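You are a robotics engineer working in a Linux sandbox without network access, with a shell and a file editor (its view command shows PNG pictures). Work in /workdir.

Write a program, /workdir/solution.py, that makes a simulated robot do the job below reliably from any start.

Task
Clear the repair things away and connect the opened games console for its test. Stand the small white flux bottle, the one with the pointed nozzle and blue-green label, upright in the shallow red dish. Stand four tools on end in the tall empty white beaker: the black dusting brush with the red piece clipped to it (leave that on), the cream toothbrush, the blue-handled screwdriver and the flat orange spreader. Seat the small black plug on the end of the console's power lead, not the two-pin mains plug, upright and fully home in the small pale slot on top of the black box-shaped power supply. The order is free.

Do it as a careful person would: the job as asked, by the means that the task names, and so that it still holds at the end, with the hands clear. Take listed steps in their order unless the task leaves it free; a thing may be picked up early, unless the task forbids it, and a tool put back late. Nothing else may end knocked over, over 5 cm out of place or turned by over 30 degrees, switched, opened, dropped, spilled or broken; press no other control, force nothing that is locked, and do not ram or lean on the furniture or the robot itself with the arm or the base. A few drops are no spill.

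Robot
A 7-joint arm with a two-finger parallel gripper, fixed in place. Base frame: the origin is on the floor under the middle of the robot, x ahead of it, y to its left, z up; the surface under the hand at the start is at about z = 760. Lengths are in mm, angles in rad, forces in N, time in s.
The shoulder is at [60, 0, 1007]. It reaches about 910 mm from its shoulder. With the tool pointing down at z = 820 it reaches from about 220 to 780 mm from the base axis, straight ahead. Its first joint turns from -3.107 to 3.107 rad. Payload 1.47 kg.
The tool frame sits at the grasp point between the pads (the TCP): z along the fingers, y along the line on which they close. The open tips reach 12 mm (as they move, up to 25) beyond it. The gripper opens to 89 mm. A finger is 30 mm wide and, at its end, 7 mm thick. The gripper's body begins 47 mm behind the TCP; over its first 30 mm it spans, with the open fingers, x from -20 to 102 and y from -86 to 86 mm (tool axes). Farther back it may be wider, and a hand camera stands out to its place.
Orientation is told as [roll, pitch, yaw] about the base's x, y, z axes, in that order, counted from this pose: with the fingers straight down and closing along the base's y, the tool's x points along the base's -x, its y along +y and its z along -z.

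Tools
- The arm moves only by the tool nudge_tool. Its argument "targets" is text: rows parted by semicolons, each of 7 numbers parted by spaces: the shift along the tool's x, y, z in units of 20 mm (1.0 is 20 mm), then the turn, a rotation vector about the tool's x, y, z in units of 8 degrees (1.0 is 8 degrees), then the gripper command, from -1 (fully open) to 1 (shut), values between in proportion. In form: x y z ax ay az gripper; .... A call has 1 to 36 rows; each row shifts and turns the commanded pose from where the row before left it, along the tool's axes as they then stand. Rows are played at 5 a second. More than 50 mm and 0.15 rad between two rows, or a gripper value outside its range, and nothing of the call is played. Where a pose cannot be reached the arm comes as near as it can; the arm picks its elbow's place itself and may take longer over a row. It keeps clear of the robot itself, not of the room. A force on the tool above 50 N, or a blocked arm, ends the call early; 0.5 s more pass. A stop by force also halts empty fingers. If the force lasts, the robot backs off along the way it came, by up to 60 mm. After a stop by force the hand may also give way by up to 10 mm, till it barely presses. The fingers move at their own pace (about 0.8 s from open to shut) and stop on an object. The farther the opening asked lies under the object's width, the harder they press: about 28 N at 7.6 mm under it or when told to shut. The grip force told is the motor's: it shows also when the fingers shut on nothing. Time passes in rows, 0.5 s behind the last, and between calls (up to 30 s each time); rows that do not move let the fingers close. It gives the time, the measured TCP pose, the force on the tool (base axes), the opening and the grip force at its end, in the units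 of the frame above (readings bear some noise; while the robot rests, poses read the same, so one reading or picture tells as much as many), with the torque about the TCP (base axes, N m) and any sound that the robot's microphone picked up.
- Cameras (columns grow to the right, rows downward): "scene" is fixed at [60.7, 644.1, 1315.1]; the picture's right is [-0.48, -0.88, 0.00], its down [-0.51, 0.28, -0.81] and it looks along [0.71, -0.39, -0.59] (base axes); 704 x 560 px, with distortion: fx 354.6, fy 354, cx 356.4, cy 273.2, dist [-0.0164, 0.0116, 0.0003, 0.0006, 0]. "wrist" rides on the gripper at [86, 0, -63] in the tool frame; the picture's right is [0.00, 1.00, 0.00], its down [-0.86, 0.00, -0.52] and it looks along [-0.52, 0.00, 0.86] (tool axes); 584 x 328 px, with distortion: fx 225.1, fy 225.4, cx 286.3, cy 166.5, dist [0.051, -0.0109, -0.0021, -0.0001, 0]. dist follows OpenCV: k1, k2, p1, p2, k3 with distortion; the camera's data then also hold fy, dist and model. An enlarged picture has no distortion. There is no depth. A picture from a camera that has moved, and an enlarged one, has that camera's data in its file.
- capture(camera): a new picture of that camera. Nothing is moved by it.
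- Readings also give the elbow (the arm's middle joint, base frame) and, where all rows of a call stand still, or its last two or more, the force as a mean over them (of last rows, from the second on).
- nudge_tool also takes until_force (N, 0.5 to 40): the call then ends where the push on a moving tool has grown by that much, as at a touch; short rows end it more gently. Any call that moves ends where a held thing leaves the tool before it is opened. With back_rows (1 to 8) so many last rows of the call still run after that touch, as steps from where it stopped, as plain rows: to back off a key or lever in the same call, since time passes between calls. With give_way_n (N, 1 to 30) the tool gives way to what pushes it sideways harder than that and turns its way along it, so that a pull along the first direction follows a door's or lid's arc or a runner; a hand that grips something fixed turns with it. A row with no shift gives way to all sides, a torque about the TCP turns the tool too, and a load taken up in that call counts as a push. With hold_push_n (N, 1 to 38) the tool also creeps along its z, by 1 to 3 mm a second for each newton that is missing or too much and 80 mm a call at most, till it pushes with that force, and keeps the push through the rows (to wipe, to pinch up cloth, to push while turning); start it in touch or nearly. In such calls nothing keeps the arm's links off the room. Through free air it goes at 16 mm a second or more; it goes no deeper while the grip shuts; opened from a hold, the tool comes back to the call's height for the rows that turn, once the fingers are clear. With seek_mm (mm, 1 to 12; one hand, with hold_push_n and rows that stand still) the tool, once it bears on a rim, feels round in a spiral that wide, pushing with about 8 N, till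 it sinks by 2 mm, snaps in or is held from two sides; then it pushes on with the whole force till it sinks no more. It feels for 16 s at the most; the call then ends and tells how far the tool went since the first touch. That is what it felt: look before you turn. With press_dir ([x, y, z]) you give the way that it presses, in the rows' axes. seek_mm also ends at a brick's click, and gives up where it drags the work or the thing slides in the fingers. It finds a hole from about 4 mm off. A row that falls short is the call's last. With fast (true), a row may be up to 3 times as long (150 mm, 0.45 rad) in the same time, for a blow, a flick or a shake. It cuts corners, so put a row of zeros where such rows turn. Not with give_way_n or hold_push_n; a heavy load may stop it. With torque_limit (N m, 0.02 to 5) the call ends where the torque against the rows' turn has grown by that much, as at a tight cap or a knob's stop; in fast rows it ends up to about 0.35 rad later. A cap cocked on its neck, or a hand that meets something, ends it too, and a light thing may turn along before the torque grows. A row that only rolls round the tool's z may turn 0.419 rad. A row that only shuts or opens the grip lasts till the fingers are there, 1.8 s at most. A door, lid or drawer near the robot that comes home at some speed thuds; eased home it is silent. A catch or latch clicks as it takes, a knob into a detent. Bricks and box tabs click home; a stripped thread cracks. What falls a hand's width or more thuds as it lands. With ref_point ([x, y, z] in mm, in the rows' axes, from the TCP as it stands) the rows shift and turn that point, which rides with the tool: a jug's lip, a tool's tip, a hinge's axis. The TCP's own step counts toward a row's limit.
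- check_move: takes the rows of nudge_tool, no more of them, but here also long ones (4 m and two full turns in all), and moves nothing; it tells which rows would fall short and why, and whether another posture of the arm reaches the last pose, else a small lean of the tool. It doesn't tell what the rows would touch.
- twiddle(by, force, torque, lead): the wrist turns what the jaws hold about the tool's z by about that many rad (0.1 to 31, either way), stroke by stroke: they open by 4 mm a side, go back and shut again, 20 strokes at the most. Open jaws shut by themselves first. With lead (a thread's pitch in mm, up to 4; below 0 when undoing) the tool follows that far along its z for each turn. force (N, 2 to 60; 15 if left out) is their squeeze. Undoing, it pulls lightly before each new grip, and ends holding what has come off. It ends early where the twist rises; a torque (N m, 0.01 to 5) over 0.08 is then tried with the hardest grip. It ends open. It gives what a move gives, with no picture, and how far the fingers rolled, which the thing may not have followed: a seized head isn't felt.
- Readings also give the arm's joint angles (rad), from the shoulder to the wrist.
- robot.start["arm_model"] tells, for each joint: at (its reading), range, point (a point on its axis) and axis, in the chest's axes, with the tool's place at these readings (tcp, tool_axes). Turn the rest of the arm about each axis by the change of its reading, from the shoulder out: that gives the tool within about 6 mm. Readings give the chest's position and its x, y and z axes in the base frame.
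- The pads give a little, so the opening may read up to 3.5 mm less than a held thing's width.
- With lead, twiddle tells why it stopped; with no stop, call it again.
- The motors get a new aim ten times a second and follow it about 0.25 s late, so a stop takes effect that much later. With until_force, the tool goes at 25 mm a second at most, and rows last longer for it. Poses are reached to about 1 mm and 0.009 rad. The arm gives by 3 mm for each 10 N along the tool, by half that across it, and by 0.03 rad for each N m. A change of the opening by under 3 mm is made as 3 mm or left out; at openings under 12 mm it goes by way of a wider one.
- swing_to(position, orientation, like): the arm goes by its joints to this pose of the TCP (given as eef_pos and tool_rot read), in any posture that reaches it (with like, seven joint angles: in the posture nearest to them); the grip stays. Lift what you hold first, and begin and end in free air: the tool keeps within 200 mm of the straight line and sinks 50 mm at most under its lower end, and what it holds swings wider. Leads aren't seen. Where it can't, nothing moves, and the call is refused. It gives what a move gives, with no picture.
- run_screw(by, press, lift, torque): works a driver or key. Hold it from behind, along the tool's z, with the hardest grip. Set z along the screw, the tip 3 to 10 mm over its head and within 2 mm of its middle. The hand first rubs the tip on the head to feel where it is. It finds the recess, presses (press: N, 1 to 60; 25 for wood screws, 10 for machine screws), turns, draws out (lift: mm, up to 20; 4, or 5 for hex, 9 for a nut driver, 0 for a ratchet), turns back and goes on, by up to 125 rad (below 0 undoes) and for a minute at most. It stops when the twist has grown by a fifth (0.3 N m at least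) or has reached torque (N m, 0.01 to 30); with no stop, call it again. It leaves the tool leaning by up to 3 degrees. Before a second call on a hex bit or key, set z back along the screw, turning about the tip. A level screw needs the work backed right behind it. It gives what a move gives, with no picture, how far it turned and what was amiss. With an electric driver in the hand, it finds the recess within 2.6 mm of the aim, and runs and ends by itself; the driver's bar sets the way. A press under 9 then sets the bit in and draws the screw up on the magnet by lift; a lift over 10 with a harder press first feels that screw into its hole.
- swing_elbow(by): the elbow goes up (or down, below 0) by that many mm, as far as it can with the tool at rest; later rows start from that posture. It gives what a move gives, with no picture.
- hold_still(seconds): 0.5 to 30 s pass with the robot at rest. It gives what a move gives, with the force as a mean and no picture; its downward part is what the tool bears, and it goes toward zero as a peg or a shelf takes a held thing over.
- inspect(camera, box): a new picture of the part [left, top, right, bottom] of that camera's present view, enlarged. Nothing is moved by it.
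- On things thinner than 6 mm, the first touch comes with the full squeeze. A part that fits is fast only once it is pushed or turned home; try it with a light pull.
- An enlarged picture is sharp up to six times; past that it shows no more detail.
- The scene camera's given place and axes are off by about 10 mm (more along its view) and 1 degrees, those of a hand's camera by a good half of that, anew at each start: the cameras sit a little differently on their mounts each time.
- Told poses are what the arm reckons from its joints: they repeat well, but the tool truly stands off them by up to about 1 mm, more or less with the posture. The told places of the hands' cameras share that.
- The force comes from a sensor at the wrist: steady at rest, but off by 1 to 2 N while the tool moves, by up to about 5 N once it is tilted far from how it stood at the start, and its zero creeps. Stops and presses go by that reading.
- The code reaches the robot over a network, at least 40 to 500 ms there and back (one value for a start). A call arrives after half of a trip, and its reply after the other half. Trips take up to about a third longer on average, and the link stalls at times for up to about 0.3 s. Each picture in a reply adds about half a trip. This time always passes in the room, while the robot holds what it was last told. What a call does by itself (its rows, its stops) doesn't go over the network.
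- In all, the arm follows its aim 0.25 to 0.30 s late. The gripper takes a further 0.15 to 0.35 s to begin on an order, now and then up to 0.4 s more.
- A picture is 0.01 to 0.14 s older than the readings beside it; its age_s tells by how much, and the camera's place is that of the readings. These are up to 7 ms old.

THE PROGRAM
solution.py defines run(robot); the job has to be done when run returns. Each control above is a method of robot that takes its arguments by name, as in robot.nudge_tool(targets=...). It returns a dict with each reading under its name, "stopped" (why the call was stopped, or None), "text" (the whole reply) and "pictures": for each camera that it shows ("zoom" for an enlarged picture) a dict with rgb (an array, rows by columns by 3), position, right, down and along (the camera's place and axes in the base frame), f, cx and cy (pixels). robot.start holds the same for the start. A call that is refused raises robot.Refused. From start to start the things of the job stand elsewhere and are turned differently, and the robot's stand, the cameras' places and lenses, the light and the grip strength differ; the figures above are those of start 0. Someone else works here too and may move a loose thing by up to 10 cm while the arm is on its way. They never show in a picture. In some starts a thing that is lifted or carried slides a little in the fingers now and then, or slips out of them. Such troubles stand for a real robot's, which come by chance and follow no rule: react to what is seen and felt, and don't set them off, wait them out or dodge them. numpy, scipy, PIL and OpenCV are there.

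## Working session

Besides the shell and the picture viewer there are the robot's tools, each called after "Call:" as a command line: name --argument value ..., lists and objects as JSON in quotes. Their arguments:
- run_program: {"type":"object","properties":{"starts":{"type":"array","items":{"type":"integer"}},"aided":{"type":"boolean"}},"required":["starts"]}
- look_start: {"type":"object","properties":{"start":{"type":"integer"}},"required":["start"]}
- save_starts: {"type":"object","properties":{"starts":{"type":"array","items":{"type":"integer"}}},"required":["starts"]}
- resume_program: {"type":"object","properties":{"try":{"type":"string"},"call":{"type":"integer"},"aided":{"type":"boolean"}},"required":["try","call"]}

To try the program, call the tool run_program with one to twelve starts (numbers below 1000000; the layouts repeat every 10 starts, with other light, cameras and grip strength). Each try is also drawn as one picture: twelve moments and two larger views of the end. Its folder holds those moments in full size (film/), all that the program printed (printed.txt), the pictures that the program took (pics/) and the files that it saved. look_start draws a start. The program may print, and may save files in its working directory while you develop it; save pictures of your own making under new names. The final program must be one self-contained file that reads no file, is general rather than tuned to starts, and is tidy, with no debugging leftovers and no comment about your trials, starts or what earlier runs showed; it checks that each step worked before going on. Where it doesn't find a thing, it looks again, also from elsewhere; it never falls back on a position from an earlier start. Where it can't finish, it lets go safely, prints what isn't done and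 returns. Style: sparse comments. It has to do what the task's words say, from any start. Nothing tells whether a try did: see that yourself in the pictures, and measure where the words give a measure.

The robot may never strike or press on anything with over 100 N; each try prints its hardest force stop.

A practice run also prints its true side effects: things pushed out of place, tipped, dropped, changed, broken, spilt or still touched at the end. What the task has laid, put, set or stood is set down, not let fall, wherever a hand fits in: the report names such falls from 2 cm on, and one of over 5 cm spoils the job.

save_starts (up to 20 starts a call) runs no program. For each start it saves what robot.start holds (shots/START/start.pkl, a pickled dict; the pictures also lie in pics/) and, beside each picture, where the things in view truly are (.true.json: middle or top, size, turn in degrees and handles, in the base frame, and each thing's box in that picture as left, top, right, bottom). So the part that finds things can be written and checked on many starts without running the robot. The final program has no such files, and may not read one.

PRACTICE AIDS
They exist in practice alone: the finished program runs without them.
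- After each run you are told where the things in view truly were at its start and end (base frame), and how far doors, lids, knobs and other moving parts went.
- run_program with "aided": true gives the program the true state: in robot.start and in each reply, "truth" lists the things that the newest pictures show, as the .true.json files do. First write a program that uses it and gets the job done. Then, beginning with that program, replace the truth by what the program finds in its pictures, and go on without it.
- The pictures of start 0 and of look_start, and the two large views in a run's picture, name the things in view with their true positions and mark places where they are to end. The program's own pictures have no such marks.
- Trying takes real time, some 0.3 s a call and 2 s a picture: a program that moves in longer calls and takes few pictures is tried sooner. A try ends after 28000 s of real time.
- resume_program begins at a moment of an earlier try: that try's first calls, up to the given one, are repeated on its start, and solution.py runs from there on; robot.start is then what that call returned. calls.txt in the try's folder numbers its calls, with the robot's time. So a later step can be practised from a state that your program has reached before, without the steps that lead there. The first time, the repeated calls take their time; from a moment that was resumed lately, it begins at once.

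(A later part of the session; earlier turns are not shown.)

```bash
cd /workdir; cat dev/src/30_job.py; cat dev/overlay.py dev/build.sh dev/sum.sh dev/lg.sh
```

```text
# ---------------------------------------------------------------- the job

# Azimuth, radius and height of the camera, the side it looks from and the tilt of the hand.
SURVEY = ((77, 430, 1130, 25, 20), (64, 700, 1120, -20, 38), (40, 400, 1170, -70, 31), (28, 690, 1160, 40, 31),
          (2, 680, 1150, -45, 25), (-3, 380, 1170, 70, 31), (-36, 520, 1150, 0, 10))
TOOLS = {SPREADER: 'orange', SCREWDRIVER: 'blue', BRUSH: 'red', TOOTHBRUSH: 'cream'}
ORDER = (SPREADER, SCREWDRIVER, BRUSH, PLUG, BOTTLE, TOOTHBRUSH)


def differ(a, b, distance, angle):
    return np.linalg.norm(a.p - b.p) > distance or Rotation.from_matrix(a.axes.T @ b.axes).magnitude() > angle


def avoiding(options, failed):
    return [replace(option, cost=option.cost + sum(not differ(option, other, 10, .18) for other in failed))
            for option in options]


class Job:
    def __init__(self, robot):
        self.bench = Bench()
        self.things = self.bench.things
        self.arm = Arm(robot, self.bench)
        self.done, self.stowed = set(), set()
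        self.surveys = 0
        self.side = None
        self.crowd = np.zeros((0, 3))

    # looking

    def survey(self):
        """Look over the whole bench, each time from somewhat different places."""
        arm, views = self.arm, []
        self.bench.regard()
        if arm.load is None:
            arm.set_fingers(OPEN)
        for azimuth, radius, height, side, tilt in SURVEY[::-1 if arm.p[1] < 0 else 1]:
            azimuth = (azimuth + (0, 6, -4)[self.surveys % 3]) * DEG
            camera = at_height(SHOULDER + radius * heading(azimuth), height)
            poses = [(hand(azimuth + (side + swerve) * DEG, tilt * DEG), abs(swerve)) for swerve in (0, -20, 20)]
            with suppress(Trouble):
                arm.approach(arm.rank([Option(camera - axes @ CAMERA, axes, cost=cost / 10) for axes, cost in poses]))
                views.append(arm.look())
        self.surveys += 1
        if len(views) < 4:
            raise Trouble('the hand could not look over the bench')
        if arm.white is None:
            arm.mount_error = camera_error(views)
            arm.white = np.median([view.white for view in views], 0)
        self.bench.outline(views)
        for shape in (BEAKER, DISH, SUPPLY, BOTTLE, FALLEN_BOTTLE, *TOOLS):
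            if {DISH: BOTTLE, FALLEN_BOTTLE: BOTTLE, SUPPLY: PLUG}.get(shape, shape) not in self.done:
                starts = [guess for guess in guesses(shape, views, (150, -500), (1020, 950), TABLE, 20)
                          if self.bench.from_edge(guess.place[None]) > 0]
                seen = best_of(starts[:12], views, self.things.get(shape))
                if seen is not None:
                    self.things[shape] = seen
                elif shape in self.stowed:
                    self.done.add(shape)
        if BOTTLE in self.things and FALLEN_BOTTLE in self.things:
            del self.things[min(BOTTLE, FALLEN_BOTTLE, key=lambda shape: self.things[shape].score)]
        self.bench.carve(views)

    def holds(self, shape):
        return self.arm.load is not None and self.arm.load.shape is shape

    def known(self, shape):
        if shape not in self.things:
            raise Trouble(f'the {shape.name} was not found')
        return self.things[shape]

    def look_down(self, place, distance, span=None):
        """A picture of a place from nearly above it, past the fingers and what they hold."""
        arm = self.arm
        self.bench.regard()
        if arm.load is None and arm.opening < OPEN:
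            arm.set_fingers(OPEN)
        ray = CAMERA_AXES @ unit(np.array([0, -.1, 1] if arm.load is None else [.4, -.2, 1]))
        options = []
        for azimuth, tilt in product(AROUND, (25, 35, 45, 55)):
            axes = hand(azimuth, tilt * DEG)
            slant = (axes @ arm.load.axes)[2, 2] if self.holds(BOTTLE) else -(axes @ ray)[2]
            options.append(Option(place - axes @ (CAMERA + distance * ray), axes, cost=-20 * slant))
        least = min(option.cost for option in options)
        arm.approach(arm.rank([replace(option, cost=option.cost - least) for option in options]))
        view = arm.look(place, span)
        if arm.load is not None:
            self.measure_load(view)
            view.hide(arm.carried().solids())
        return view

    def locate(self, shape, view):
        """Find a thing again near where it was, and if this picture does not show it, look from higher up."""
        was = self.known(shape)
        seen = find_near(was, view, 50 if shape is PLUG else 130)
        if seen is None and shape is not PLUG:
            view = self.look_down(was.place, 400)
            seen = find_near(was, view, 170)
        if seen is None:
            if shape in GRIPS:
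                del self.things[shape]
            raise Trouble(f'the {shape.name} is not where it was')
        rim = rim_centre(view, seen.place + BEAKER_HEIGHT * UP) if shape is BEAKER else None
        self.things[shape] = seen if rim is None else replace(seen, place=at_height(rim, TABLE))
        return self.things[shape]

    def locate_socket_and_plug(self):
        """The lead holds the plug towards the console, either on top of the supply or on the bench beside it."""
        supply = self.known(SUPPLY)
        view = self.look_down(supply.point(SOCKET), 260, 230)
        socket = ring_centre(view, supply.point(SOCKET), 9)
        if socket is None:
            raise Trouble('the socket was not found')
        self.things[SUPPLY] = supply = replace(supply, place=supply.place + socket - supply.point(SOCKET))
        view.hide([corners for shape, seen in self.things.items() if shape in TOOLS for corners in seen.solids()])
        upright = turn(UP * (supply.yaw + np.pi / 2))
        for middle, within in ((supply.point(SOCKET - [10, 0, 0]), 42), (at_height(socket, TABLE), 150)):
            plug = find_near(Sighting(PLUG, middle, upright), view, within)
            if plug is not None and plug.axes[:, 0] @ upright[:, 0] > .4:
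                self.things[PLUG] = plug
                return socket, upright
        raise Trouble('the plug was not found')

    def measure_load(self, view):
        """Correct the way that a tool points in the fingers."""
        arm = self.arm
        told = arm.carried()
        if told.shape in TOOLS:
            seen = refine(told, [view], (3, 1.5, .7), told.axes.T[1:2], told.axes.T[2:], arm.grip.point)
            if seen.score > .3:
                arm.load = seen.held(arm.p, arm.axes)

    def check_beaker(self):
        """The tools that stand in the beaker. Also notes where they take up room."""
        for _ in range(2):
            was = self.known(BEAKER).place
            view = self.look_down(was + BEAKER_HEIGHT * UP, 240)
            if apart(self.locate(BEAKER, view).place, was) < 20:
                break
        grid = np.mgrid[-48:49:3, -48:49:3, 48:136:6].reshape(3, -1).T.astype(float)
        radius = np.hypot(grid[:, 0], grid[:, 1])
        shown = {shape: (view.sample(colour, self.things[BEAKER].place + grid) > .5) & (radius < BEAKER_RADIUS)
                 for shape, colour in TOOLS.items()}
        inside = {shape for shape, cells in shown.items()
                  if cells[grid[:, 2] > 125].mean() > (.04 if shape is BRUSH else .003)}
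        self.crowd = grid[(shown[SPREADER] | shown[SCREWDRIVER]) & (grid[:, 2] < 66 + 1.6 * radius)]
        self.bench.contents = grid[shown[BRUSH] & (grid[:, 2] > 100) & (BRUSH in inside)]
        self.bench.beaker_top = BEAKER_HEIGHT + (65 if TOOTHBRUSH in inside | self.stowed else 8)
        return inside - set(self.things)

    def check_dish(self):
        middle = self.known(DISH).place + DISH_FLOOR * UP
        seen = refine(Sighting(BOTTLE, middle, np.eye(3)), [self.look_down(middle, 330)], (3, 1.5, .8))
        return {BOTTLE} if seen.score > BOTTLE.least and apart(seen.place, middle) < 15 else set()

    def check_socket(self):
        supply = self.known(SUPPLY)
        socket = supply.point(SOCKET)
        view = self.look_down(socket, 200, 80)
        top = barrel_centre(view, socket + BARREL_LENGTH * UP, -supply.axes[:, 1])
        return {PLUG} if ring_centre(view, socket, 6) is None and top is not None and apart(top, socket) < 6 else set()

    def review(self, shapes):
        """Look which of these things are where the job wants them."""
        self.done -= shapes
        for group, check in (({PLUG}, self.check_socket), ({BOTTLE}, self.check_dish), ({*TOOLS}, self.check_beaker)):
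            if group & shapes:
                with self.caution():
                    self.done |= check() & shapes

    # handling

    def feel_down(self, p, back, slow=14.):
        """Go to `p` against the direction `back`, slowly at the end, and ease off from a touch."""
        arm = self.arm
        touched = (arm.p - p) @ back > slow + 2 and arm.move(p + slow * back, step=5, force=3.5)['stopped']
        touched = touched or arm.move(p, step=2, force=2.5)['stopped']
        if touched:
            arm.move(arm.p + 1.5 * back)
        return bool(touched)

    def close_on(self, option):
        """Go down on a thing and grip it. True if it is in the fingers as planned."""
        arm, (seen, grip, tilt) = self.arm, option.note[:3]
        arm.move(option.p + option.way[0] * .55, option.axes)
        self.feel_down(option.p, unit(option.way[0]))
        if np.linalg.norm(arm.p - option.p) > 5:
            return False
        short = (option.p - arm.p) @ arm.axes * [1, 0, 1]
        arm.set_fingers(0)
        if abs(arm.gap - grip.width) > 6:
            return False
        load = gripped(seen.shape, grip, tilt)
        load = replace(load, place=load.place + short)
        if seen.shape in TOOLS:
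            view = arm.look()
            squared = load.carried(arm.p, arm.axes)
            held = max((refine(start, [view], (3, 1.5, .7), squared.axes.T[1:2], pivot=grip.point)
                        for start in (squared, seen)), key=lambda sighting: sighting.score)
            rival = find_near(held, view, 130)
            if rival is not None and rival.score > held.score + .05 and apart(rival.place, held.place) > 12:
                return False
            if grip.foot is not None and held.score < .3:
                return False
            load = held.held(arm.p, arm.axes)
        arm.load, arm.grip = load, grip
        return True

    def pick(self, shape, grips):
        """Take a thing up. Gives the pose in which the fingers closed on it."""
        arm, missed = self.arm, []
        for _ in range(6):
            self.bench.regard(but=shape)
            ranked = arm.rank(avoiding(grasps(self.known(shape), grips), missed), grips[0].opening)
            arm.set_fingers(grips[0].opening)
            planned = arm.approach(ranked)
            hover, span = arm.p, 110 if shape is PLUG else None
            seen = self.locate(shape, arm.look(self.things[shape].place, span))
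            option = grasp(seen, *planned.note[1:])
            if differ(option, planned, 14, 10 * DEG) or np.linalg.norm(arm.p - hover) > 5:
                continue
            if self.close_on(option):
                del self.things[shape]
                arm.move(arm.p + (TABLE + 62 - seen.place[2]) * UP if shape is PLUG else arm.p + option.way[0])
                return option
            missed.append(option)
            arm.set_fingers(grips[0].opening)
            arm.move(option.p + option.way[0])
            self.locate(shape, arm.look(seen.place, span))
        raise Trouble(f'the fingers could not take the {shape.name}')

    def bring(self, container, goals, failed=()):
        """Carry the load to just over a container, looking at it again on the way."""
        arm, was = self.arm, self.known(container)
        view = self.look_down(at_height(was.place, was.solids()[0][:, 2].max()), 270)
        origin = self.locate(container, view).place
        self.bench.regard(but=container, open_beaker=container is BEAKER)
        options = avoiding([goal.option(arm.load, origin) for goal in goals], failed)
        return arm.approach(arm.rank(options, arm.grip.width + 10))

    def let_go(self, clearance=14.):
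        arm = self.arm
        arm.load = None
        arm.set_fingers(min(arm.gap + clearance, OPEN))
        arm.move(arm.p - 45 * arm.axes[:, 2] + 10 * UP, step=10)
        arm.move(arm.p + 40 * UP)

    def put_down(self):
        """Lay the load on a free patch of the bench where it is easy to take again."""
        arm, bench, shape = self.arm, self.bench, self.arm.load.shape
        bench.regard()
        grip, spots = GRIPS[shape][0], []
        for radius, azimuth, swerve in product(range(300, 661, 45), np.arange(-60, 85, 6) * DEG, (0, -.6, .6)):
            place = at_height(SHOULDER + radius * heading(azimuth), TABLE)
            seen = Sighting(shape, place, turn(UP * (azimuth + swerve)))
            balls = seen.balls()
            room = np.minimum(bench.distance(balls[:, :3]), bench.from_edge(balls[:, :3]) - 40) - balls[:, 3]
            if room.min() > 15:
                cost = apart(place, arm.p) / 250 + 2 * ramp(room.min(), 60, 15) + abs(swerve)
                spots.append(replace(grasp(seen, grip, grip.tilts[0], 0, 0), cost=cost))
        goals = [Goal(spot.note[0].place, spot.note[0].axes, 60 * UP, spot.cost)
                 for spot in arm.rank(spots, grip.opening, batch=len(spots))]
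        option = arm.approach(arm.rank([goal.option(arm.load, 0) for goal in goals], arm.grip.opening))
        self.feel_down(option.p - 6 * UP, UP, 24)
        self.things[shape] = Sighting(shape, option.note.place, option.note.axes)
        self.let_go(22)

    def turn_if_awkward(self, shape):
        """Lay a tool down elsewhere first if the hand cannot take it well by its end."""
        self.bench.regard(but=shape)
        ranked = (self.arm.rank(grasps(self.known(shape), grips), grips[0].opening)
                  for grips in (GRIPS[shape], TURNING_GRIPS[shape]))
        direct, turning = (options[0].cost if options else HOPELESS for options in ranked)
        if direct > max(3.5, turning + 1.5):
            self.pick(shape, TURNING_GRIPS[shape])
            self.put_down()

    def brush_side(self):
        """The side of the beaker that faces away from the hand when it brings the brush."""
        arm, grip = self.arm, GRIPS[BRUSH][0]
        self.bench.regard(open_beaker=True)
        load, origin = gripped(BRUSH, grip, grip.tilts[0]), self.known(BEAKER).place
        ranked = arm.rank([goal.option(load, origin) for goal in beaker_goals(BRUSH, grip, 0)], grip.width + 10)
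        return ranked[0].note.side if ranked else 0.

    def rim_in_place(self):
        view = self.arm.look()
        view.hide(self.arm.carried().solids())
        expected = self.things[BEAKER].place + BEAKER_HEIGHT * UP
        rim = rim_centre(view, expected)
        return rim is not None and apart(rim, expected) < 10

    def insert(self, option):
        """Lower a tool into the beaker, a little to one side if it meets something. True once it is down."""
        arm, along, drop = self.arm, unit(option.way[0]), option.note.drop
        back, across = unit(at_height(-option.axes[:, 2], 0)), option.axes[:, 1]
        for shift in np.array([(0, 0), (0, 3), (0, -3), (5, 0), (-4, 0), (-2, 5), (-2, -5)]) @ [back, across]:
            end = option.p + shift
            height = (arm.p - end) @ along
            if shift.any():
                arm.move(end + (height + 4) * along, step=2, force=3.5)
            if height > 65:
                if self.feel_down(end + 60 * along, along, 70):
                    continue
                if not self.rim_in_place():
                    return False
            self.feel_down(end - (drop == 0) * 3 * along, along, 40)
            if (arm.p - end) @ along + drop < 30:
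                return True
        return False

    def push_plug(self, seat, axes):
        """Push the plug down at this pose of the tool. True if it snaps in, or stands a light pull."""
        arm = self.arm
        arm.move(seat + 8 * UP, axes, 5)
        hanging = arm.force[2]
        touch = arm.move(seat - 8 * UP, axes, 1.5, 3)
        push = arm.move(arm.p - 22 * UP, step=2, force=20)
        if any('snap' in str(reply.get('heard')) for reply in (touch, push)):
            return True
        arm.move(arm.p + 3 * UP, step=.8)
        return arm.force[2] < hanging - 2

    # steps

    def stand_tool(self, shape):
        arm, failed = self.arm, []
        self.stowed.discard(shape)
        if self.side is None:
            self.side = self.brush_side()
        self.turn_if_awkward(shape)
        self.pick(shape, GRIPS[shape])
        goals = beaker_goals(shape, arm.grip, self.side)
        if len(self.crowd):
            balls, others = shape.balls(), cKDTree(self.crowd)
            goals = [replace(goal, cost=goal.cost + crowding(goal, balls, others)) for goal in goals]
        for _ in range(2):
            option = self.bring(BEAKER, goals, failed)
            if self.insert(option):
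                self.side = option.note.side
                self.stowed.add(shape)
                return self.let_go()
            failed.append(option)
            arm.move(option.p + option.way[0], step=8)
        raise Trouble(f'the {shape.name} does not go down into the beaker')

    def stand_bottle(self):
        arm = self.arm
        if FALLEN_BOTTLE in self.things:
            self.pick(FALLEN_BOTTLE, GRIPS[FALLEN_BOTTLE])
            arm.load = ON_ITS_SIDE.carried(arm.load.place, arm.load.axes)
        else:
            self.pick(BOTTLE, GRIPS[BOTTLE])
        # An early touch may be the dish's rim, so it only counts after a second look at the dish.
        for early in (10, 28, 28):
            option = self.bring(DISH, dish_goals())
            if self.feel_down(option.p - 10 * UP, UP, 36) and arm.p[2] - option.p[2] < early:
                self.things[BOTTLE] = Sighting(BOTTLE, self.things[DISH].place + DISH_FLOOR * UP, np.eye(3))
                return self.let_go(22)
            arm.move(option.p + option.way[0])
        raise Trouble('the flux bottle does not come down on the floor of the dish')

    def seat_plug(self):
        arm = self.arm
        socket, upright = self.locate_socket_and_plug()
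        taken = self.pick(PLUG, GRIPS[PLUG])
        axes = upright @ arm.load.axes.T
        barrel = arm.load.point(BARREL_END)
        for offset in ((0, 0), (0, 0), (2, 0), (-2, 0), (0, 2), (0, -2), (3.5, 0), (-3.5, 0)):
            arm.move(socket + upright @ [9, 0, 12] - axes @ barrel, axes, 10)
            view = arm.look(socket, 60)
            ring = ring_centre(view, socket, 7)
            end = barrel_centre(view, arm.p + arm.axes @ barrel, -upright[:, 0])
            if ring is None:
                break
            if end is not None:
                barrel = (end - arm.p) @ arm.axes
            if self.push_plug(ring + upright @ [*offset, 0] - axes @ barrel, axes):
                self.things[PLUG] = Sighting(PLUG, socket - BARREL_END, upright)
                return self.let_go(20)
            arm.move(arm.p + 6 * UP, step=3, force=8)
        arm.move(at_height(taken.p, arm.p[2] + 5), taken.axes, 10, 12)
        raise Trouble('the plug does not go home')

    def free_hand(self):
        """Set down what the hand holds and take the hand out of the way."""
        arm = self.arm
        if arm.load is not None and not self.holds(PLUG):
            with suppress(Trouble):
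                self.put_down()
        with suppress(Trouble):
            if arm.load is not None:
                arm.move(at_height(arm.p, TABLE + 20), step=8, force=6 if self.holds(PLUG) else 3)
                self.let_go()
        with suppress(Trouble):
            if arm.p[2] < TABLE + 220:
                arm.move(arm.p - 30 * arm.axes[:, 2] + 70 * UP, step=10, force=8)

    @contextmanager
    def caution(self):
        try:
            yield
        except Trouble as trouble:
            print(f'Trouble: {trouble}.')
            self.free_hand()

    def work_on(self, shape, survey_first):
        step = {BOTTLE: self.stand_bottle, PLUG: self.seat_plug}.get(shape, lambda: self.stand_tool(shape))
        for attempt in range(4):
            with self.caution():
                if survey_first or attempt:
                    self.survey()
                if shape in self.done:
                    return
                step()
            self.review({shape})
            if shape in self.done:
                return

    def run(self):
        for _ in range(2):
            fresh = False
            for shape in ORDER:
                if shape not in self.done:
                    self.work_on(shape, not fresh)
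                    fresh = shape in self.done
            self.review(self.done & {PLUG, BOTTLE})
            if len(self.done) == len(ORDER):
                break
        left = [shape.name for shape in ORDER if shape not in self.done]
        print(f'Not done: {", ".join(left)}.' if left else 'All done.')


def run(robot):
    Job(robot).run()


# ======== DEV OVERLAY (not part of the final program)
import pickle as _pk, time as _time, traceback as _tb
np.set_printoptions(precision=1, suppress=True, linewidth=200)
_LOG = open('log.txt', 'w'); _T = {}; _N = [0, 0, 0.]
_NAMES = {'beaker': 'water beaker', 'flux bottle': 'flux bottle', 'spreader': 'paste spreader', 'screwdriver': 'torx screwdriver', 'toothbrush': 'toothbrush', 'dish': 'screw dish', 'brush': 'dusting brush', 'power supply': 'console power supply', 'plug': 'console lead plug'}
def _log(*a): print(*a, file=_LOG, flush=True)
def _tr(name):
    t = _T.get(_NAMES[name]); return '' if t is None else 'TRUE %s yaw %s tilt %s z %s' % (t['centre'], t['yaw'], t['tilt'], t['foot_top_z'])
def _s(x):
    if isinstance(x, Sighting): return '%s@%s yaw %.0f pitch %.0f sc %.2f' % (x.shape.name, x.place, x.yaw / DEG, np.arcsin(np.clip(-x.axes[2, 0], -1, 1)) / DEG, x.score)
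    if isinstance(x, Option):
        n = x.note
        n = 'grip%s %s' % (n[1].point, n[2:]) if isinstance(n, tuple) else ('goal %s drop %s side %.0f c%.1f' % (n.place, n.drop, n.side / DEG, n.cost) if isinstance(n, Goal) else '')
        return 'opt %s z%s cost %.1f %s q%s' % (x.p, np.array2string(x.axes[:, 2], precision=2), x.cost, n, x.posture)
    if isinstance(x, Shape): return x.name
    if isinstance(x, (list, tuple, set)): return '[%s]' % ', '.join(map(_s, list(x)[:4])) if len(x) < 5 else '[%d]' % len(x)
    if isinstance(x, View): return 'v%s' % getattr(x, 'n', '?')
    if isinstance(x, (Grip, Job, Arm, Goal)): return ''
    return str(x)
_call = Arm.call
def _call2(self, control, **k):
    robot = self.robot
    class P:
        Refused = robot.Refused
        def __getattr__(s, name):
            def f(**kk):
                try: r = getattr(robot, name)(**kk)
                except robot.Refused as e: _N[0] += 1; _log('    #%d %s REFUSED %s' % (_N[0], name, e), self.p, np.array2string(self.q, precision=2), np.array(kk.get('position', 0)), np.array2string(np.array(kk.get('like', 0)), precision=2)); raise
                _N[0] += 1
                for t in r.get('truth') or []:
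                    if 'centre' in t: _T[t['name']] = t
                if 'pictures' in r and r['pictures']: _P[0] = list(r['pictures'].values())[0]
                if 'eef_pos' in r and name not in ('capture', 'inspect'):
                    ex = (' STOP ' + r['stopped'][:60] if r['stopped'] else '') + (' HEARD %s' % r['heard'] if r.get('heard') else '') + (' SHORT' if 'short' in r['text'] else '')
                    if name == 'swing_to' and np.abs(np.array(k['like']) - r['joint angles']).max() > .25: ex += ' POSTURE %s vs %s' % (np.array(r['joint angles']), np.array(k['like']))
                    _log('    #%d t%.0f %s%s %s F%s gap %.1f%s' % (_N[0], r['time'], name[:5], '!%g' % k['until_force'] if 'until_force' in k else '', np.array(r['eef_pos']), np.array(r['wrist_force']), r['finger_gap'], ex))
                elif name == 'check_move' and r.get('would fall short'): _log('    #%d check %s' % (_N[0], r['would fall short']))
                return r
            return f
    self.robot = P()
    try: return _call(self, control, **k)
    finally: self.robot = robot
_P = [None]
Arm.call = _call2
_look = Arm.look
def _look2(self, *a, **k):
    v = _look(self, *a, **k); _N[1] += 1; v.n = _N[1]
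    _pk.dump(dict(_P[0], tcp=self.p, R=self.axes, gap=self.gap, white=self.white, err=self.mount_error, truth=dict(_T), load=None if self.load is None else (self.load.shape.name, self.load.place, self.load.axes),
                  things={s.name: (t.place, t.axes) for s, t in self.bench.things.items() if s is not FALLEN_BOTTLE}), open('v%02d.pkl' % v.n, 'wb'))
    _log('    look v%d' % v.n)
    t = self.load and _T.get(_NAMES[self.load.shape.name])
    if t:
        c = self.carried(); corners = np.vstack([x[2] for x in c.shape.parts[:1 if c.shape is BOTTLE else 9]]); mid = (corners.min(0) + corners.max(0)) / 2
        if c.shape is BOTTLE: mid[2] = 43
        _log('    HAND v%d %s true-est (thing axes) %s tilt true %s est %.0f' % (v.n, c.shape.name, (np.array(t['centre']) - c.point(mid)) @ c.axes, t['tilt'], np.arccos(np.clip(c.axes[2, 2], -1, 1)) / DEG))
    return v
Arm.look = _look2
def _wrap(owner, name, head=False):
    f = owner[name] if isinstance(owner, dict) else getattr(owner, name)
    def g(*a, **k):
        t0 = _time.process_time()
        if head: _log('%s %s (#%d)' % (name.upper(), ' '.join(_s(x) for x in a[:2]), _N[0]))
        try: r = f(*a, **k)
        except Trouble as e: _log('  %s TROUBLE %s' % (name, e)); raise
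        sh = [x for x in a if isinstance(x, Shape)]
        if r is not None or not head: _log('  %s(%s) -> %s %s [%.1fs]' % (name, ' '.join(_s(x) for x in a[:2]).strip(), _s(r), _tr(sh[0].name) if sh else '', _time.process_time() - t0))
        return r
    if isinstance(owner, dict): owner[name] = g
    else: setattr(owner, name, g)
for _n in ('ring_centre', 'barrel_centre', 'rim_centre', 'camera_error'):
    if _n in globals(): _wrap(globals(), _n)
for _n in ('survey', 'stand_tool', 'stand_bottle', 'seat_plug', 'pick', 'free_hand', 'bring', 'put_down', 'review', 'turn_over'):
    if hasattr(Job, _n): _wrap(Job, _n, True)
for _n in ('check_beaker', 'check_dish', 'check_socket', 'brush_side', 'push_plug', 'insert', 'close_on'):
    if hasattr(Job, _n): _wrap(Job, _n)
_bo = best_of
def best_of(starts, views, *a):
    t0 = _time.process_time(); r = _bo(starts, views, *a); starts = starts or [x for x in a[:1] if x]
    if starts: _log('  find(%s %s) -> %s %s [%.1fs]' % (starts[0].shape.name + ('-fallen' if starts[0].shape is FALLEN_BOTTLE else ''), _s(views), _s(r), _tr(starts[0].shape.name), _time.process_time() - t0))
    return r
_app = Arm.approach
def _app2(self, ranked):
    o = _app(self, ranked)
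    if o.way or o.cost > 1: _log('  chose', _s(o), 'of', len(ranked), 'no.', ranked.index(o))
    return o
Arm.approach = _app2
_ml = Job.measure_load
def _ml2(self, *a, **k):
    arm = self.arm; before = arm.load; r = _ml(self, *a, **k)
    if arm.load is not None: _log('  load', _s(arm.load.carried(arm.p, arm.axes)), 'moved', before.axes.T @ (arm.load.place - before.place), 'turned %.1f' % (Rotation.from_matrix(before.axes.T @ arm.load.axes).magnitude() / DEG), _tr(arm.load.shape.name))
    return r
Job.measure_load = _ml2
_cb = Job.check_beaker
def _cb2(self):
    r = _cb(self); b = _T.get('water beaker')
    for n in ('paste spreader', 'torx screwdriver', 'dusting brush', 'toothbrush'):
        t = _T.get(n)
        if b and t and t['centre'][2] > 790: d = np.array(t['centre']) - b['centre']; _log('    IN %s r %.0f dir %.0f yaw %s tilt %s z %s' % (n, np.hypot(*d[:2]), bearing(d) / DEG, t['yaw'], t['tilt'], t['foot_top_z']))
    return r
Job.check_beaker = _cb2
_run = run
def run(robot):
    _pk.dump(robot.start, open('start.pkl', 'wb'))
    try: _run(robot)
    except Exception: _log(_tb.format_exc()); raise
#!/bin/bash
cd /workdir
if [ "$1" = final ]; then cat dev/src/*.py > solution.py; else cat dev/src/*.py dev/overlay.py $1 > solution.py; fi
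python3 -m pyflakes solution.py 2>/dev/null | head; wc -l solution.py
#!/bin/bash
# troubles and in-hand deviations
for d in /workdir/runs/$1*; do echo "== $(basename $d) $(grep -c '    #' $d/log.txt) calls $(grep -o ' t[0-9]* ' $d/log.txt | tail -1)"; python3 - $d <<'PY'
import re,sys
for l in open(sys.argv[1]+'/log.txt'):
    m=re.search(r'HAND (v\d+) (.*) true-est \(thing axes\) \[(.*)\] tilt true (\S+) est (\S+)',l)
    if m:
        d=[float(x) for x in m[3].split()]; dt=float(m[4])-float(m[5])
        if max(map(abs,d))>4.5 or abs(dt)>(8 if m[2]=='plug' else 3.5): print('   HAND',m[1],m[2],d,'tilt',m[4],m[5])
    elif re.search(r'TROUBLE|-> False|Traceback|Error|REFUSED|POSTURE|HEARD(?!.*(snap))|stopped by',l) : print('  ',re.sub(r'\(opt.*\) ->',' ->',l.strip())[:150])
PY
done
#!/bin/bash
# brief log
for d in /workdir/runs/$1*; do echo "== $d"; grep -v "look v" $d/log.txt | awk '/^SURVEY/{s=1;print;next} /^[A-Z]/{s=0} !(s&&/find/)' | grep -E -v "^    #" | grep -v -E "^  (bring|camera_error)" | sed -e 's/ pitch -0//; s/ \[[0-9.]*s\]$//; s/  */ /g; s/\.0,/,/g; s/\.0\]/]/g' | cut -c1-${2:-170}; done
```

```bash
cd /workdir; dev/sum.sh 020; grep " IN " runs/020_*/log.txt | awk -F: '{print $1}' | uniq -c | head -0; for d in runs/020_*; do echo $d; grep " IN " $d/log.txt | tail -4; done
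```

```text
== 020_start50 161 calls  t395 
   HAND v25 plug [-1.4, 0.4, -5.7] tilt 7 0
== 020_start51 176 calls  t352 
   HAND v16 screwdriver [2.7, 2.2, -5.8] tilt 87 82
   HAND v25 plug [1.0, 0.1, -7.2] tilt 7 0
   push_plug([620.6  66.5 836.2]) -> False  [0.0s]
   HAND v26 plug [0.7, -0.6, -7.9] tilt 4 0
   push_plug([624.2  71.8 836.2]) -> False  [0.0s]
   HAND v27 plug [0.3, 0.2, -7.3] tilt 4 0
   push_plug([624.5  73.6 836.2]) -> False  [0.0s]
   HAND v28 plug [-0.2, -0.6, -7.2] tilt 4 0
   push_plug([623.8  69.4 836.2]) -> False  [0.0s]
   HAND v29 plug [0.4, -0.6, -7.4] tilt 3 0
== 020_start52 237 calls  t537 
   #88 t154 nudge [401.8 383.5 891.2] F[-1.1 -1.3  0.3] gap 16.4 HEARD thud
   #89 t155 swing [402.1 383.6 890.9] F[-0.8 -1.1  0.2] gap 0.0 STOP the held thing left the tool; the commanded pose is now the  POSTURE [ 0.8  0.1  0.1
   bring TROUBLE the screwdriver slipped out of the fingers
   stand_tool TROUBLE the screwdriver slipped out of the fingers
   HAND v27 screwdriver [2.6, 0.2, -2.5] tilt 66 20
   HAND v28 screwdriver [2.2, -0.0, -2.8] tilt 89 82
   HAND v37 plug [-1.4, -0.8, -5.4] tilt 7 0
   close_on -> False  [0.0s]
   pick TROUBLE the toothbrush slipped out of the fingers
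   stand_tool TROUBLE the toothbrush slipped out of the fingers
== 020_start53 154 calls  t342 
   HAND v25 plug [-1.3, -0.2, -7.5] tilt 7 0
== 020_start54 282 calls  t590 
   #26 swing_to REFUSED it found no way there; nothing moved [ 329.7 -113.6 1073.3] [-0.09 -1.3   0.04  2.91 -0.64  0.94 -0.13] [ 284.1  -39.5 1073.7] [-
   #27 swing_to REFUSED it found no way there; nothing moved [ 329.7 -113.6 1073.3] [-0.09 -1.3   0.04  2.91 -0.64  0.94 -0.13] [ 295.7  -61.1 1092.5] [ 
   #41 swing_to REFUSED it found no way there; nothing moved [ 240.3   35.5 1047. ] [-0.72 -0.4  -0.03  2.52 -2.5  -1.51  0.82] [ 279.    78.4 1046.9] [-
   HAND v15 screwdriver [1.7, 1.9, -3.0] tilt 17 13
   seat_plug TROUBLE the plug slipped out of the fingers
   HAND v35 plug [0.3, -0.8, -3.7] tilt 13 0
   push_plug([620.2 263.  837.1]) -> False  [0.0s]
   push_plug([620.7 261.6 837.1]) -> False  [0.0s]
   push_plug([620.3 262.7 837.1]) -> False  [0.0s]
   push_plug([620.4 257.5 837.1]) -> False  [0.0s]
   push_plug([618.3 259.4 837.1]) -> False  [0.0s]
   push_plug([622.4 259.6 837.1]) -> False  [0.0s]
   push_plug([620.5 263.2 837.1]) -> False  [0.0s]
   push_plug([620.4 256.2 837.1]) -> False  [0.0s]
   seat_plug TROUBLE the plug does not go home
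   HAND v53 plug [0.3, -0.2, -5.2] tilt 14 0
   HAND v57 flux bottle [-0.3, 0.2, -8.1] tilt 2 1
== 020_start55 161 calls  t400 
   HAND v15 screwdriver [10.9, -5.6, -5.1] tilt 26 13
   HAND v16 screwdriver [10.6, -0.7, -5.7] tilt 85 82
   HAND v25 plug [0.2, -0.0, -7.1] tilt 6 1
   HAND v32 toothbrush [-0.6, 0.2, -6.5] tilt 9 5
   HAND v33 toothbrush [0.6, 2.4, -5.2] tilt 95 92
== 020_start56 166 calls  t373 
   HAND v21 brush [-2.2, -0.1, -6.9] tilt 91 85
   HAND v25 plug [-1.2, -0.4, -7.2] tilt 7 0
   close_on -> False  [0.0s]
== 020_start57 215 calls  t463 
   pick TROUBLE the spreader slipped out of the fingers
   stand_tool TROUBLE the spreader slipped out of the fingers
   #123 swing_to REFUSED it found no way there; nothing moved [ 296.2  525.  1046.6] [ 1.27  0.44  0.27  1.44  2.2  -1.02 -1.71] [ 334.8  334.2 1046.9] [
   HAND v27 screwdriver [3.5, 1.3, 0.4] tilt 61 20
   HAND v28 screwdriver [3.0, 1.5, 0.1] tilt 88 82
   HAND v33 brush [9.4, 1.9, -5.3] tilt 88 85
   HAND v37 plug [0.3, -0.6, -7.2] tilt 5 0
== 020_start58 213 calls  t435 
   HAND v10 spreader [-1.4, 1.5, -3.5] tilt 9 5
   HAND v11 spreader [-1.4, 0.6, -3.8] tilt 86 82
   HAND v15 screwdriver [2.8, 0.3, -2.6] tilt 24 20
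   HAND v25 plug [-0.5, -0.1, -9.0] tilt 7 1
   push_plug([620.8 268.4 836.1]) -> False  [0.0s]
   HAND v26 plug [-1.0, 0.2, -7.1] tilt 0 0
   push_plug([622.5 271.5 836.1]) -> False  [0.0s]
   HAND v27 plug [-0.2, -0.6, -6.9] tilt 0 0
   push_plug([624.1 275.4 836.1]) -> False  [0.0s]
   HAND v28 plug [-0.6, 0.2, -7.1] tilt 0 0
   pick TROUBLE the toothbrush slipped out of the fingers
   stand_tool TROUBLE the toothbrush slipped out of the fingers
== 020_start59 203 calls  t417 
   #35 swing_to REFUSED it found no way there; nothing moved [290.6 272.8 891.6] [ 0.24 -0.09 -0.03  2.81 -1.63 -0.7   0.61] [335.  179.6 958.1] [ 0.77 -
   pick TROUBLE the plug slipped out of the fingers
   seat_plug TROUBLE the plug slipped out of the fingers
   HAND v37 plug [-0.7, -0.0, -6.8] tilt 6 1
   HAND v45 toothbrush [-1.2, 1.2, -5.0] tilt 97 94
runs/020_start50
    IN paste spreader r 24 dir 175 yaw -25.0 tilt 76 z [764.0, 888.0]
    IN torx screwdriver r 24 dir 109 yaw -34.0 tilt 80 z [762.0, 895.0]
    IN dusting brush r 2 dir -90 yaw -133.0 tilt 83 z [762.0, 897.0]
    IN toothbrush r 33 dir -55 yaw -38.0 tilt 102 z [762.0, 950.0]
runs/020_start51
    IN paste spreader r 19 dir 35 yaw -107.0 tilt 110 z [762.0, 883.0]
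    IN torx screwdriver r 4 dir 76 yaw 167.0 tilt 108 z [758.0, 878.0]
    IN dusting brush r 11 dir -146 yaw 119.0 tilt 74 z [758.0, 896.0]
    IN toothbrush r 32 dir -114 yaw 124.0 tilt 103 z [760.0, 940.0]
runs/020_start52
    IN paste spreader r 22 dir -98 yaw 56.0 tilt 73 z [764.0, 887.0]
    IN torx screwdriver r 26 dir -141 yaw 73.0 tilt 91 z [762.0, 894.0]
    IN dusting brush r 6 dir 39 yaw -45.0 tilt 67 z [762.0, 892.0]
    IN toothbrush r 34 dir -26 yaw 131.0 tilt 106 z [762.0, 948.0]
runs/020_start53
    IN paste spreader r 21 dir 127 yaw -73.0 tilt 74 z [764.0, 887.0]
    IN torx screwdriver r 24 dir 60 yaw -79.0 tilt 79 z [762.0, 894.0]
    IN dusting brush r 6 dir -45 yaw -160.0 tilt 75 z [756.0, 897.0]
    IN toothbrush r 37 dir -74 yaw 108.0 tilt 101 z [762.0, 951.0]
runs/020_start54
    IN paste spreader r 22 dir -60 yaw 144.0 tilt 106 z [762.0, 885.0]
    IN torx screwdriver r 5 dir -37 yaw 40.0 tilt 105 z [758.0, 878.0]
    IN dusting brush r 8 dir 50 yaw -100.0 tilt 92 z [762.0, 903.0]
    IN toothbrush r 35 dir 139 yaw -55.0 tilt 106 z [762.0, 948.0]
runs/020_start55
    IN paste spreader r 17 dir 7 yaw -171.0 tilt 111 z [761.0, 881.0]
    IN torx screwdriver r 5 dir -90 yaw -24.0 tilt 122 z [759.0, 878.0]
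    IN dusting brush r 12 dir 55 yaw -58.0 tilt 88 z [756.0, 898.0]
    IN toothbrush r 35 dir -85 yaw 122.0 tilt 107 z [761.0, 947.0]
runs/020_start56
    IN paste spreader r 24 dir -102 yaw -11.0 tilt 64 z [764.0, 880.0]
    IN torx screwdriver r 6 dir -81 yaw -1.0 tilt 116 z [758.0, 879.0]
    IN dusting brush r 13 dir -4 yaw -104.0 tilt 82 z [756.0, 898.0]
    IN toothbrush r 35 dir 92 yaw -121.0 tilt 102 z [761.0, 949.0]
runs/020_start57
    IN paste spreader r 26 dir -157 yaw -145.0 tilt 79 z [764.0, 888.0]
    IN torx screwdriver r 22 dir -93 yaw 55.0 tilt 93 z [762.0, 894.0]
    IN dusting brush r 3 dir 0 yaw -58.0 tilt 85 z [760.0, 897.0]
    IN toothbrush r 36 dir 19 yaw -149.0 tilt 100 z [762.0, 951.0]
runs/020_start58
    IN paste spreader r 27 dir 132 yaw -73.0 tilt 79 z [764.0, 889.0]
    IN torx screwdriver r 24 dir -105 yaw 41.0 tilt 84 z [762.0, 895.0]
    IN dusting brush r 2 dir 180 yaw -133.0 tilt 78 z [762.0, 898.0]
    IN toothbrush r 34 dir 8 yaw -143.0 tilt 106 z [762.0, 948.0]
runs/020_start59
    IN paste spreader r 22 dir 162 yaw 5.0 tilt 74 z [764.0, 887.0]
    IN torx screwdriver r 8 dir -83 yaw 3.0 tilt 101 z [758.0, 878.0]
    IN dusting brush r 7 dir 56 yaw -68.0 tilt 72 z [760.0, 895.0]
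    IN toothbrush r 32 dir -30 yaw 125.0 tilt 109 z [762.0, 945.0]
```

```bash
cd /workdir; for s in 51 58; do echo == $s; awk '/^SEAT_PLUG/{p=1} /^STAND_BOTTLE/{p=0} p' runs/020_start$s/log.txt | cut -c1-210; done
```

```text
== 51
SEAT_PLUG  (#114)
    #115 t188 swing [574.1  41.9 974.1] F[-0.3  0.2 -0.7] gap 88.9
    look v23
  ring_centre(v23 [622.   55.4 808. ]) -> [619.7  54.5 808. ]  [0.0s]
  find(plug [v23]) -> None TRUE [688.0, 77.0, 771.0] yaw -89.0 tilt 11 z [759.0, 783.0] [0.0s]
  find(plug [v23]) -> plug@[687.2  70.6 760. ] yaw 90 pitch -0 sc 0.63 TRUE [688.0, 77.0, 771.0] yaw -89.0 tilt 11 z [759.0, 783.0] [0.0s]
PICK  plug (#116)
    #117 t191 nudge [574.2  42.8 974.1] F[-0.8  0.2 -0.8] gap 31.5
    #118 t193 swing [630.6  61.2 942.5] F[-0.2 -0.4 -0.5] gap 31.5
    #119 t195 swing [687.4  79.6 911.3] F[-0.2 -0.1 -0.1] gap 31.5
  chose opt [687.2  79.6 791. ] z[ 0.  0. -1.] cost 0.2 grip(24, 0, 6) (0, 0, 0) q[ 0.1  0.6  0.   1.4 -0.   1.2  1.7] of 19 no. 0
    look v24
  find(plug [v24]) -> plug@[687.2  71.7 760. ] yaw 88 pitch -0 sc 0.66 TRUE [688.0, 77.0, 771.0] yaw -89.0 tilt 11 z [759.0, 783.0] [0.0s]
    #122 t196 nudge [686.9  80.4 856.8] F[0.2 0.2 0.3] gap 31.5
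    #123 t199 nudge!3.5 [689.1  80.  805.3] F[0.1 0.1 0.4] gap 31.5
    #124 t201 nudge!2.5 [686.3  81.  790.2] F[0.4 0.2 0. ] gap 31.5
    #125 t203 nudge [686.8  81.1 791. ] F[0.2 0.4 0.1] gap 10.8
  close_on(opt [687.5  80.7 791. ] z[ 0.  0. -1.] cost 0.0 grip(24, 0, 6) (0, 0, 0) qNone) -> True  [0.0s]
    #126 t204 nudge [686.5  81.2 853.4] F[-0.2  0.  -0.3] gap 10.8
  pick(plug) -> opt [687.5  80.7 791. ] z[ 0.  0. -1.] cost 0.0 grip(24, 0, 6) (0, 0, 0) qNone TRUE [686.0, 78.0, 833.0] yaw -92.0 tilt 7 z [822.0, 845.0] [0.2s]
    #127 t206 nudge [621.   71.9 848.4] F[ 4.4  0.9 -0.9] gap 10.8
    look v25
    HAND v25 plug true-est (thing axes) [ 1.   0.1 -7.2] tilt true 7 est 0
  ring_centre(v25 [619.7  54.5 808. ]) -> [619.5  56.1 808. ]  [0.0s]
  barrel_centre(v25 [621.1  62.5 820.2]) -> [619.9  61.4 820.2]  [0.0s]
    #129 t207 nudge [619.6  67.  843.6] F[ 3.7 -0.1 -0.8] gap 10.8
    #130 t209 nudge!3 [620.5  67.7 840.4] F[ 2.5  0.4 -0.2] gap 10.8 STOP stopped in row 5: the force on the tool changed by as much a
    #131 t211 nudge!20 [622.3  68.  837.8] F[ 1.5 -0.1  0.7] gap 10.8 STOP stopped in row 9: the force on the tool changed by as much a
    #132 t213 nudge [623.2  68.2 840.6] F[ 1.7  0.1 -0.2] gap 10.8
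  push_plug([620.6  66.5 836.2]) -> False  [0.0s]
    #133 t214 nudge!8 [622.9  68.4 847. ] F[ 2.2  0.1 -0.8] gap 10.8
    #134 t214 nudge [621.4  73.1 848.1] F[ 3.4  0.3 -0.7] gap 10.8
    look v26
    HAND v26 plug true-est (thing axes) [ 0.7 -0.6 -7.9] tilt true 4 est 0
  ring_centre(v26 [619.7  54.5 808. ]) -> [619.3  56.2 808. ]  [0.0s]
  barrel_centre(v26 [620.3  62.7 819.9]) -> [616.5  57.5 819.9]  [0.0s]
    #136 t215 nudge [623.3  72.2 843.6] F[ 1.8  0.1 -0.6] gap 10.8
    #137 t217 nudge!3 [624.1  73.  837.8] F[ 1.7  0.4 -0.1] gap 10.8 STOP stopped in row 7: the force on the tool changed by as much a
    #138 t220 nudge!20 [624.6  72.9 837.7] F[1.2 0.3 0.1] gap 10.8 STOP stopped in row 8: the force on the tool changed by as much a
    #139 t221 nudge [624.1  72.5 840.5] F[ 1.6  0.3 -0.5] gap 10.8
  push_plug([624.2  71.8 836.2]) -> False  [0.0s]
    #140 t222 nudge!8 [624.2  72.7 847.1] F[ 1.8  0.4 -0.4] gap 10.8
    #141 t223 nudge [624.1  79.4 847.5] F[ 1.7  0.1 -0.7] gap 10.8
    look v27
    HAND v27 plug true-est (thing axes) [ 0.3  0.2 -7.3] tilt true 4 est 0
  ring_centre(v27 [619.7  54.5 808. ]) -> [619.5  56.1 808. ]  [0.0s]
  barrel_centre(v27 [619.3  63.9 819.2]) -> [619.2  64.1 819.2]  [0.0s]
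    #143 t224 nudge [624.6  72.9 844.9] F[ 1.5  0.4 -0.2] gap 10.8
    #144 t226 nudge!3 [624.7  73.3 837.9] F[0.7 0.2 0.6] gap 10.8 STOP stopped in row 8: the force on the tool changed by as much a
    #145 t228 nudge!20 [624.9  73.7 837.7] F[ 0.3 -0.1  1.4] gap 10.8 STOP stopped in row 8: the force on the tool changed by as much a
    #146 t230 nudge [624.3  74.  840.3] F[ 1.7 -0.1 -0.4] gap 10.8
  push_plug([624.5  73.6 836.2]) -> False  [0.0s]
    #147 t231 nudge!8 [625.1  74.  846.3] F[ 1.3 -0.1 -0.5] gap 10.8
    #148 t231 nudge [624.2  79.  848.4] F[ 2.1  0.3 -0.1] gap 10.8
    look v28
    HAND v28 plug true-est (thing axes) [-0.2 -0.6 -7.2] tilt true 4 est 0
  ring_centre(v28 [619.7  54.5 808. ]) -> [619.7  55.9 808. ]  [0.0s]
  barrel_centre(v28 [619.5  63.5 820.2]) -> [620.3  63.4 820.2]  [0.0s]
    #150 t233 nudge [623.7  68.8 843.8] F[ 1.8  0.3 -0.6] gap 10.8
    #151 t235 nudge!3 [623.8  69.3 838. ] F[ 1.2  0.5 -0.1] gap 10.8 STOP stopped in row 8: the force on the tool changed by as much a
    #152 t237 nudge!20 [624.3  69.5 837.5] F[0.9 0.5 0.7] gap 10.8 STOP stopped in row 8: the force on the tool changed by as much a
    #153 t238 nudge [623.8  69.7 840.9] F[ 1.4  0.4 -0.3] gap 10.8
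  push_plug([623.8  69.4 836.2]) -> False  [0.0s]
    #154 t240 nudge!8 [624.1  69.6 846.5] F[ 1.7  0.3 -0.8] gap 10.8
    #155 t240 nudge [623.4  78.3 848.6] F[ 2.2  0.  -0.6] gap 10.8
    look v29
    HAND v29 plug true-est (thing axes) [ 0.4 -0.6 -7.4] tilt true 3 est 0
  ring_centre(v29 [619.7  54.5 808. ]) -> [619.5  56.1 808. ]  [0.0s]
  barrel_centre(v29 [619.3  62.8 820.4]) -> [622.4  67.7 820.4]  [0.0s]
    #157 t242 nudge [619.8  67.  844.9] F[ 5.   0.4 -0.6] gap 10.8
    #158 t244 nudge!3 [619.8  68.  838.2] F[ 4.   0.3 -0.9] gap 10.8 STOP stopped in row 7: the force on the tool changed by as much a
    #159 t246 nudge!20 [619.8  67.6 836.6] F[ 3.5 -0.3 -1.2] gap 10.8 STOP stopped in row 9: the force on the tool changed by as much a HEARD snap
  push_plug([618.5  66.7 836.2]) -> True  [0.0s]
    #160 t247 nudge [617.6  67.1 836.8] F[-0.2  0.3 -0.1] gap 30.8
    #161 t249 nudge [617.1  67.2 892.1] F[-0.1  0.4 -0.2] gap 30.8
    #162 t250 nudge [617.3  67.  931.8] F[ 0.2  0.4 -0.4] gap 30.8
REVIEW  [plug] (#162)
    #163 t252 nudge [617.4  67.  931.8] F[-0.2  0.3 -0.1] gap 88.9
    #164 t253 swing [619.4 103.7 914.9] F[-0.4  0.8  1.2] gap 88.9
    look v30
  barrel_centre(v30 [619.7  54.5 827. ]) -> [618.8  57.  827. ]  [0.0s]
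  ring_centre(v30 [619.7  54.5 808. ]) -> None  [0.0s]
  check_socket() -> [plug]  [0.1s]
== 58
SEAT_PLUG  (#113)
    #114 t191 swing [ 437.5  162.  1005.5] F[-2.   1.2 -0.6] gap 88.7
    #115 t193 swing [576.8 278.3 974.5] F[-2.4  0.5 -0.7] gap 88.7
    look v23
  ring_centre(v23 [619.5 254.1 808. ]) -> [619.8 254.4 808. ]  [0.0s]
  find(plug [v23]) -> None TRUE [688.0, 277.0, 771.0] yaw -89.0 tilt 11 z [759.0, 783.0] [0.0s]
  find(plug [v23]) -> plug@[687.2 270.4 760. ] yaw 88 pitch -0 sc 0.59 TRUE [688.0, 277.0, 771.0] yaw -89.0 tilt 11 z [759.0, 783.0] [0.0s]
PICK  plug (#116)
    #117 t195 nudge [576.8 278.6 974.5] F[-2.2  0.6 -0.8] gap 31.7
    #118 t196 swing [634.1 278.4 943.1] F[-1.2  0.6 -0.3] gap 31.7
    #119 t198 swing [690.4 279.1 911.1] F[-0.1 -0.3  0.4] gap 31.7
  chose opt [690.2 279.5 791. ] z[ 0.  0. -1.] cost 1.0 grip(24, 0, 6) (0, 10, 0) q[ 0.4  0.9 -0.   0.9 -0.   1.4  1.9] of 9 no. 0
    look v24
  find(plug [v24]) -> plug@[686.6 271.  760. ] yaw 89 pitch -0 sc 0.64 TRUE [688.0, 277.0, 771.0] yaw -89.0 tilt 11 z [759.0, 783.0] [0.0s]
    #122 t199 nudge [688.8 280.5 856.4] F[ 0.   0.1 -0.2] gap 31.7
    #123 t202 nudge!3.5 [690.  280.7 805.2] F[-0.2  0.  -0.1] gap 31.7
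    #124 t204 nudge!2.5 [689.8 280.8 790.1] F[0.2 0.2 0. ] gap 31.7
    #125 t206 nudge [689.9 280.6 791.7] F[0.4 0.  0.8] gap 10.8
  close_on(opt [689.4 280.2 791. ] z[ 0.  0. -1.] cost 0.2 grip(24, 0, 6) (0, 10, 0) qNone) -> True  [0.0s]
    #126 t208 nudge [690.  280.7 852.4] F[-0.1 -0.2 -0.3] gap 10.8
  pick(plug) -> opt [689.4 280.2 791. ] z[ 0.  0. -1.] cost 0.2 grip(24, 0, 6) (0, 10, 0) qNone TRUE [691.0, 276.0, 832.0] yaw -85.0 tilt 7 z [820.0, 843.0] [0.2s]
    #127 t210 nudge [620.8 271.5 848.1] F[ 4.3 -0.4 -1. ] gap 10.8
    look v25
    HAND v25 plug true-est (thing axes) [-0.5 -0.1 -9. ] tilt true 7 est 1
  ring_centre(v25 [619.8 254.4 808. ]) -> [619.3 254.8 808. ]  [0.0s]
  barrel_centre(v25 [621. 262. 820.]) -> [619.5 257.9 820. ]  [0.0s]
    #129 t212 nudge [621.1 269.6 844.7] F[ 4.   0.4 -1. ] gap 10.8
    #130 t214 nudge!3 [621.6 268.9 841.8] F[ 2.5  0.3 -0.4] gap 10.8 STOP stopped in row 6: the force on the tool changed by as much a
    #131 t216 nudge!20 [620.9 270.3 837.5] F[2.4 0.8 0.1] gap 10.8 STOP stopped in row 11: the force on the tool changed by as much 
    #132 t218 nudge [620.5 268.3 840. ] F[ 4.1 -1.  -0.9] gap 10.8
  push_plug([620.8 268.4 836.1]) -> False  [0.0s]
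    #133 t219 nudge!8 [620.4 269.4 846.4] F[ 4.3  0.4 -0.8] gap 10.8
    #134 t220 nudge [621.3 277.  847.2] F[ 3.5  0.1 -0.8] gap 10.8
    look v26
    HAND v26 plug true-est (thing axes) [-1.   0.2 -7.1] tilt true 0 est 0
  ring_centre(v26 [619.8 254.4 808. ]) -> [618.8 255.8 808. ]  [0.0s]
  barrel_centre(v26 [619.7 263.3 819.1]) -> [617.6 261.3 819.1]  [0.0s]
    #136 t221 nudge [621.7 272.4 844.7] F[ 3.   0.4 -0.4] gap 10.8
    #137 t223 nudge!3 [623.1 271.8 837.1] F[1.5 0.3 0.5] gap 10.8 STOP stopped in row 8: the force on the tool changed by as much a
    #138 t225 nudge!20 [623.4 271.6 837. ] F[ 1.6 -0.2  0.7] gap 10.8 STOP stopped in row 8: the force on the tool changed by as much a
    #139 t226 nudge [622.5 271.5 839.9] F[ 2.5  0.5 -0.5] gap 10.8
  push_plug([622.5 271.5 836.1]) -> False  [0.0s]
    #140 t228 nudge!8 [623.1 271.7 846.3] F[ 2.7  0.5 -0.7] gap 10.8
    #141 t228 nudge [623.4 278.3 847. ] F[ 2.4  0.1 -0.4] gap 10.8
    look v27
    HAND v27 plug true-est (thing axes) [-0.2 -0.6 -6.9] tilt true 0 est 0
  ring_centre(v27 [619.8 254.4 808. ]) -> [619.1 255.7 808. ]  [0.0s]
  barrel_centre(v27 [619.7 262.5 818.9]) -> [618.4 260.5 818.9]  [0.0s]
    #143 t229 nudge [623.7 276.  844.8] F[ 2.6  0.2 -0.3] gap 10.8
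    #144 t232 nudge!3 [624.  275.7 837.1] F[2.  0.2 0.1] gap 10.8 STOP stopped in row 9: the force on the tool changed by as much a
    #145 t234 nudge!20 [624.4 275.6 837. ] F[1.5 0.  1. ] gap 10.8 STOP stopped in row 8: the force on the tool changed by as much a
    #146 t235 nudge [623.8 275.7 839.6] F[ 2.   0.2 -0.5] gap 10.8
  push_plug([624.1 275.4 836.1]) -> False  [0.0s]
    #147 t236 nudge!8 [623.6 275.8 845.7] F[ 2.8  0.  -1. ] gap 10.8
    #148 t237 nudge [625.2 280.6 848.2] F[ 2.2 -0.2 -0.5] gap 10.8
    look v28
    HAND v28 plug true-est (thing axes) [-0.6  0.2 -7.1] tilt true 0 est 0
  ring_centre(v28 [619.8 254.4 808. ]) -> [619.1 255.3 808. ]  [0.0s]
  barrel_centre(v28 [620.3 262.9 820.1]) -> [623.4 267.9 820.1]  [0.0s]
    #150 t239 nudge [621.4 266.  844. ] F[ 4.8  0.9 -1.2] gap 10.8
    #151 t241 nudge!3 [621.5 266.8 838.5] F[ 3.3  0.9 -0.4] gap 10.8 STOP stopped in row 6: the force on the tool changed by as much a
    #152 t243 nudge!20 [621.3 267.  837.1] F[1.2 0.1 0.5] gap 10.8 STOP stopped in row 9: the force on the tool changed by as much a HEARD snap
  push_plug([620.9 266.  836.1]) -> True  [0.0s]
    #153 t245 nudge [620.6 266.  838. ] F[-0.1  0.2  0. ] gap 30.8
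    #154 t247 nudge [620.5 265.8 892.7] F[0.  0.3 0.1] gap 30.8
    #155 t248 nudge [620.3 265.7 933.3] F[ 0.1  0.4 -0.1] gap 30.8
REVIEW  [plug] (#155)
    #156 t250 nudge [620.7 266.1 933.4] F[ 0.4  0.1 -0.1] gap 88.7
    #157 t251 swing [607.2 302.1 914.9] F[-1.8  1.4 -0.3] gap 88.7
    look v29
  barrel_centre(v29 [619.8 254.4 827. ]) -> [619.1 254.4 827. ]  [0.0s]
  ring_centre(v29 [619.8 254.4 808. ]) -> None  [0.0s]
  check_socket() -> [plug]  [0.1s]
```

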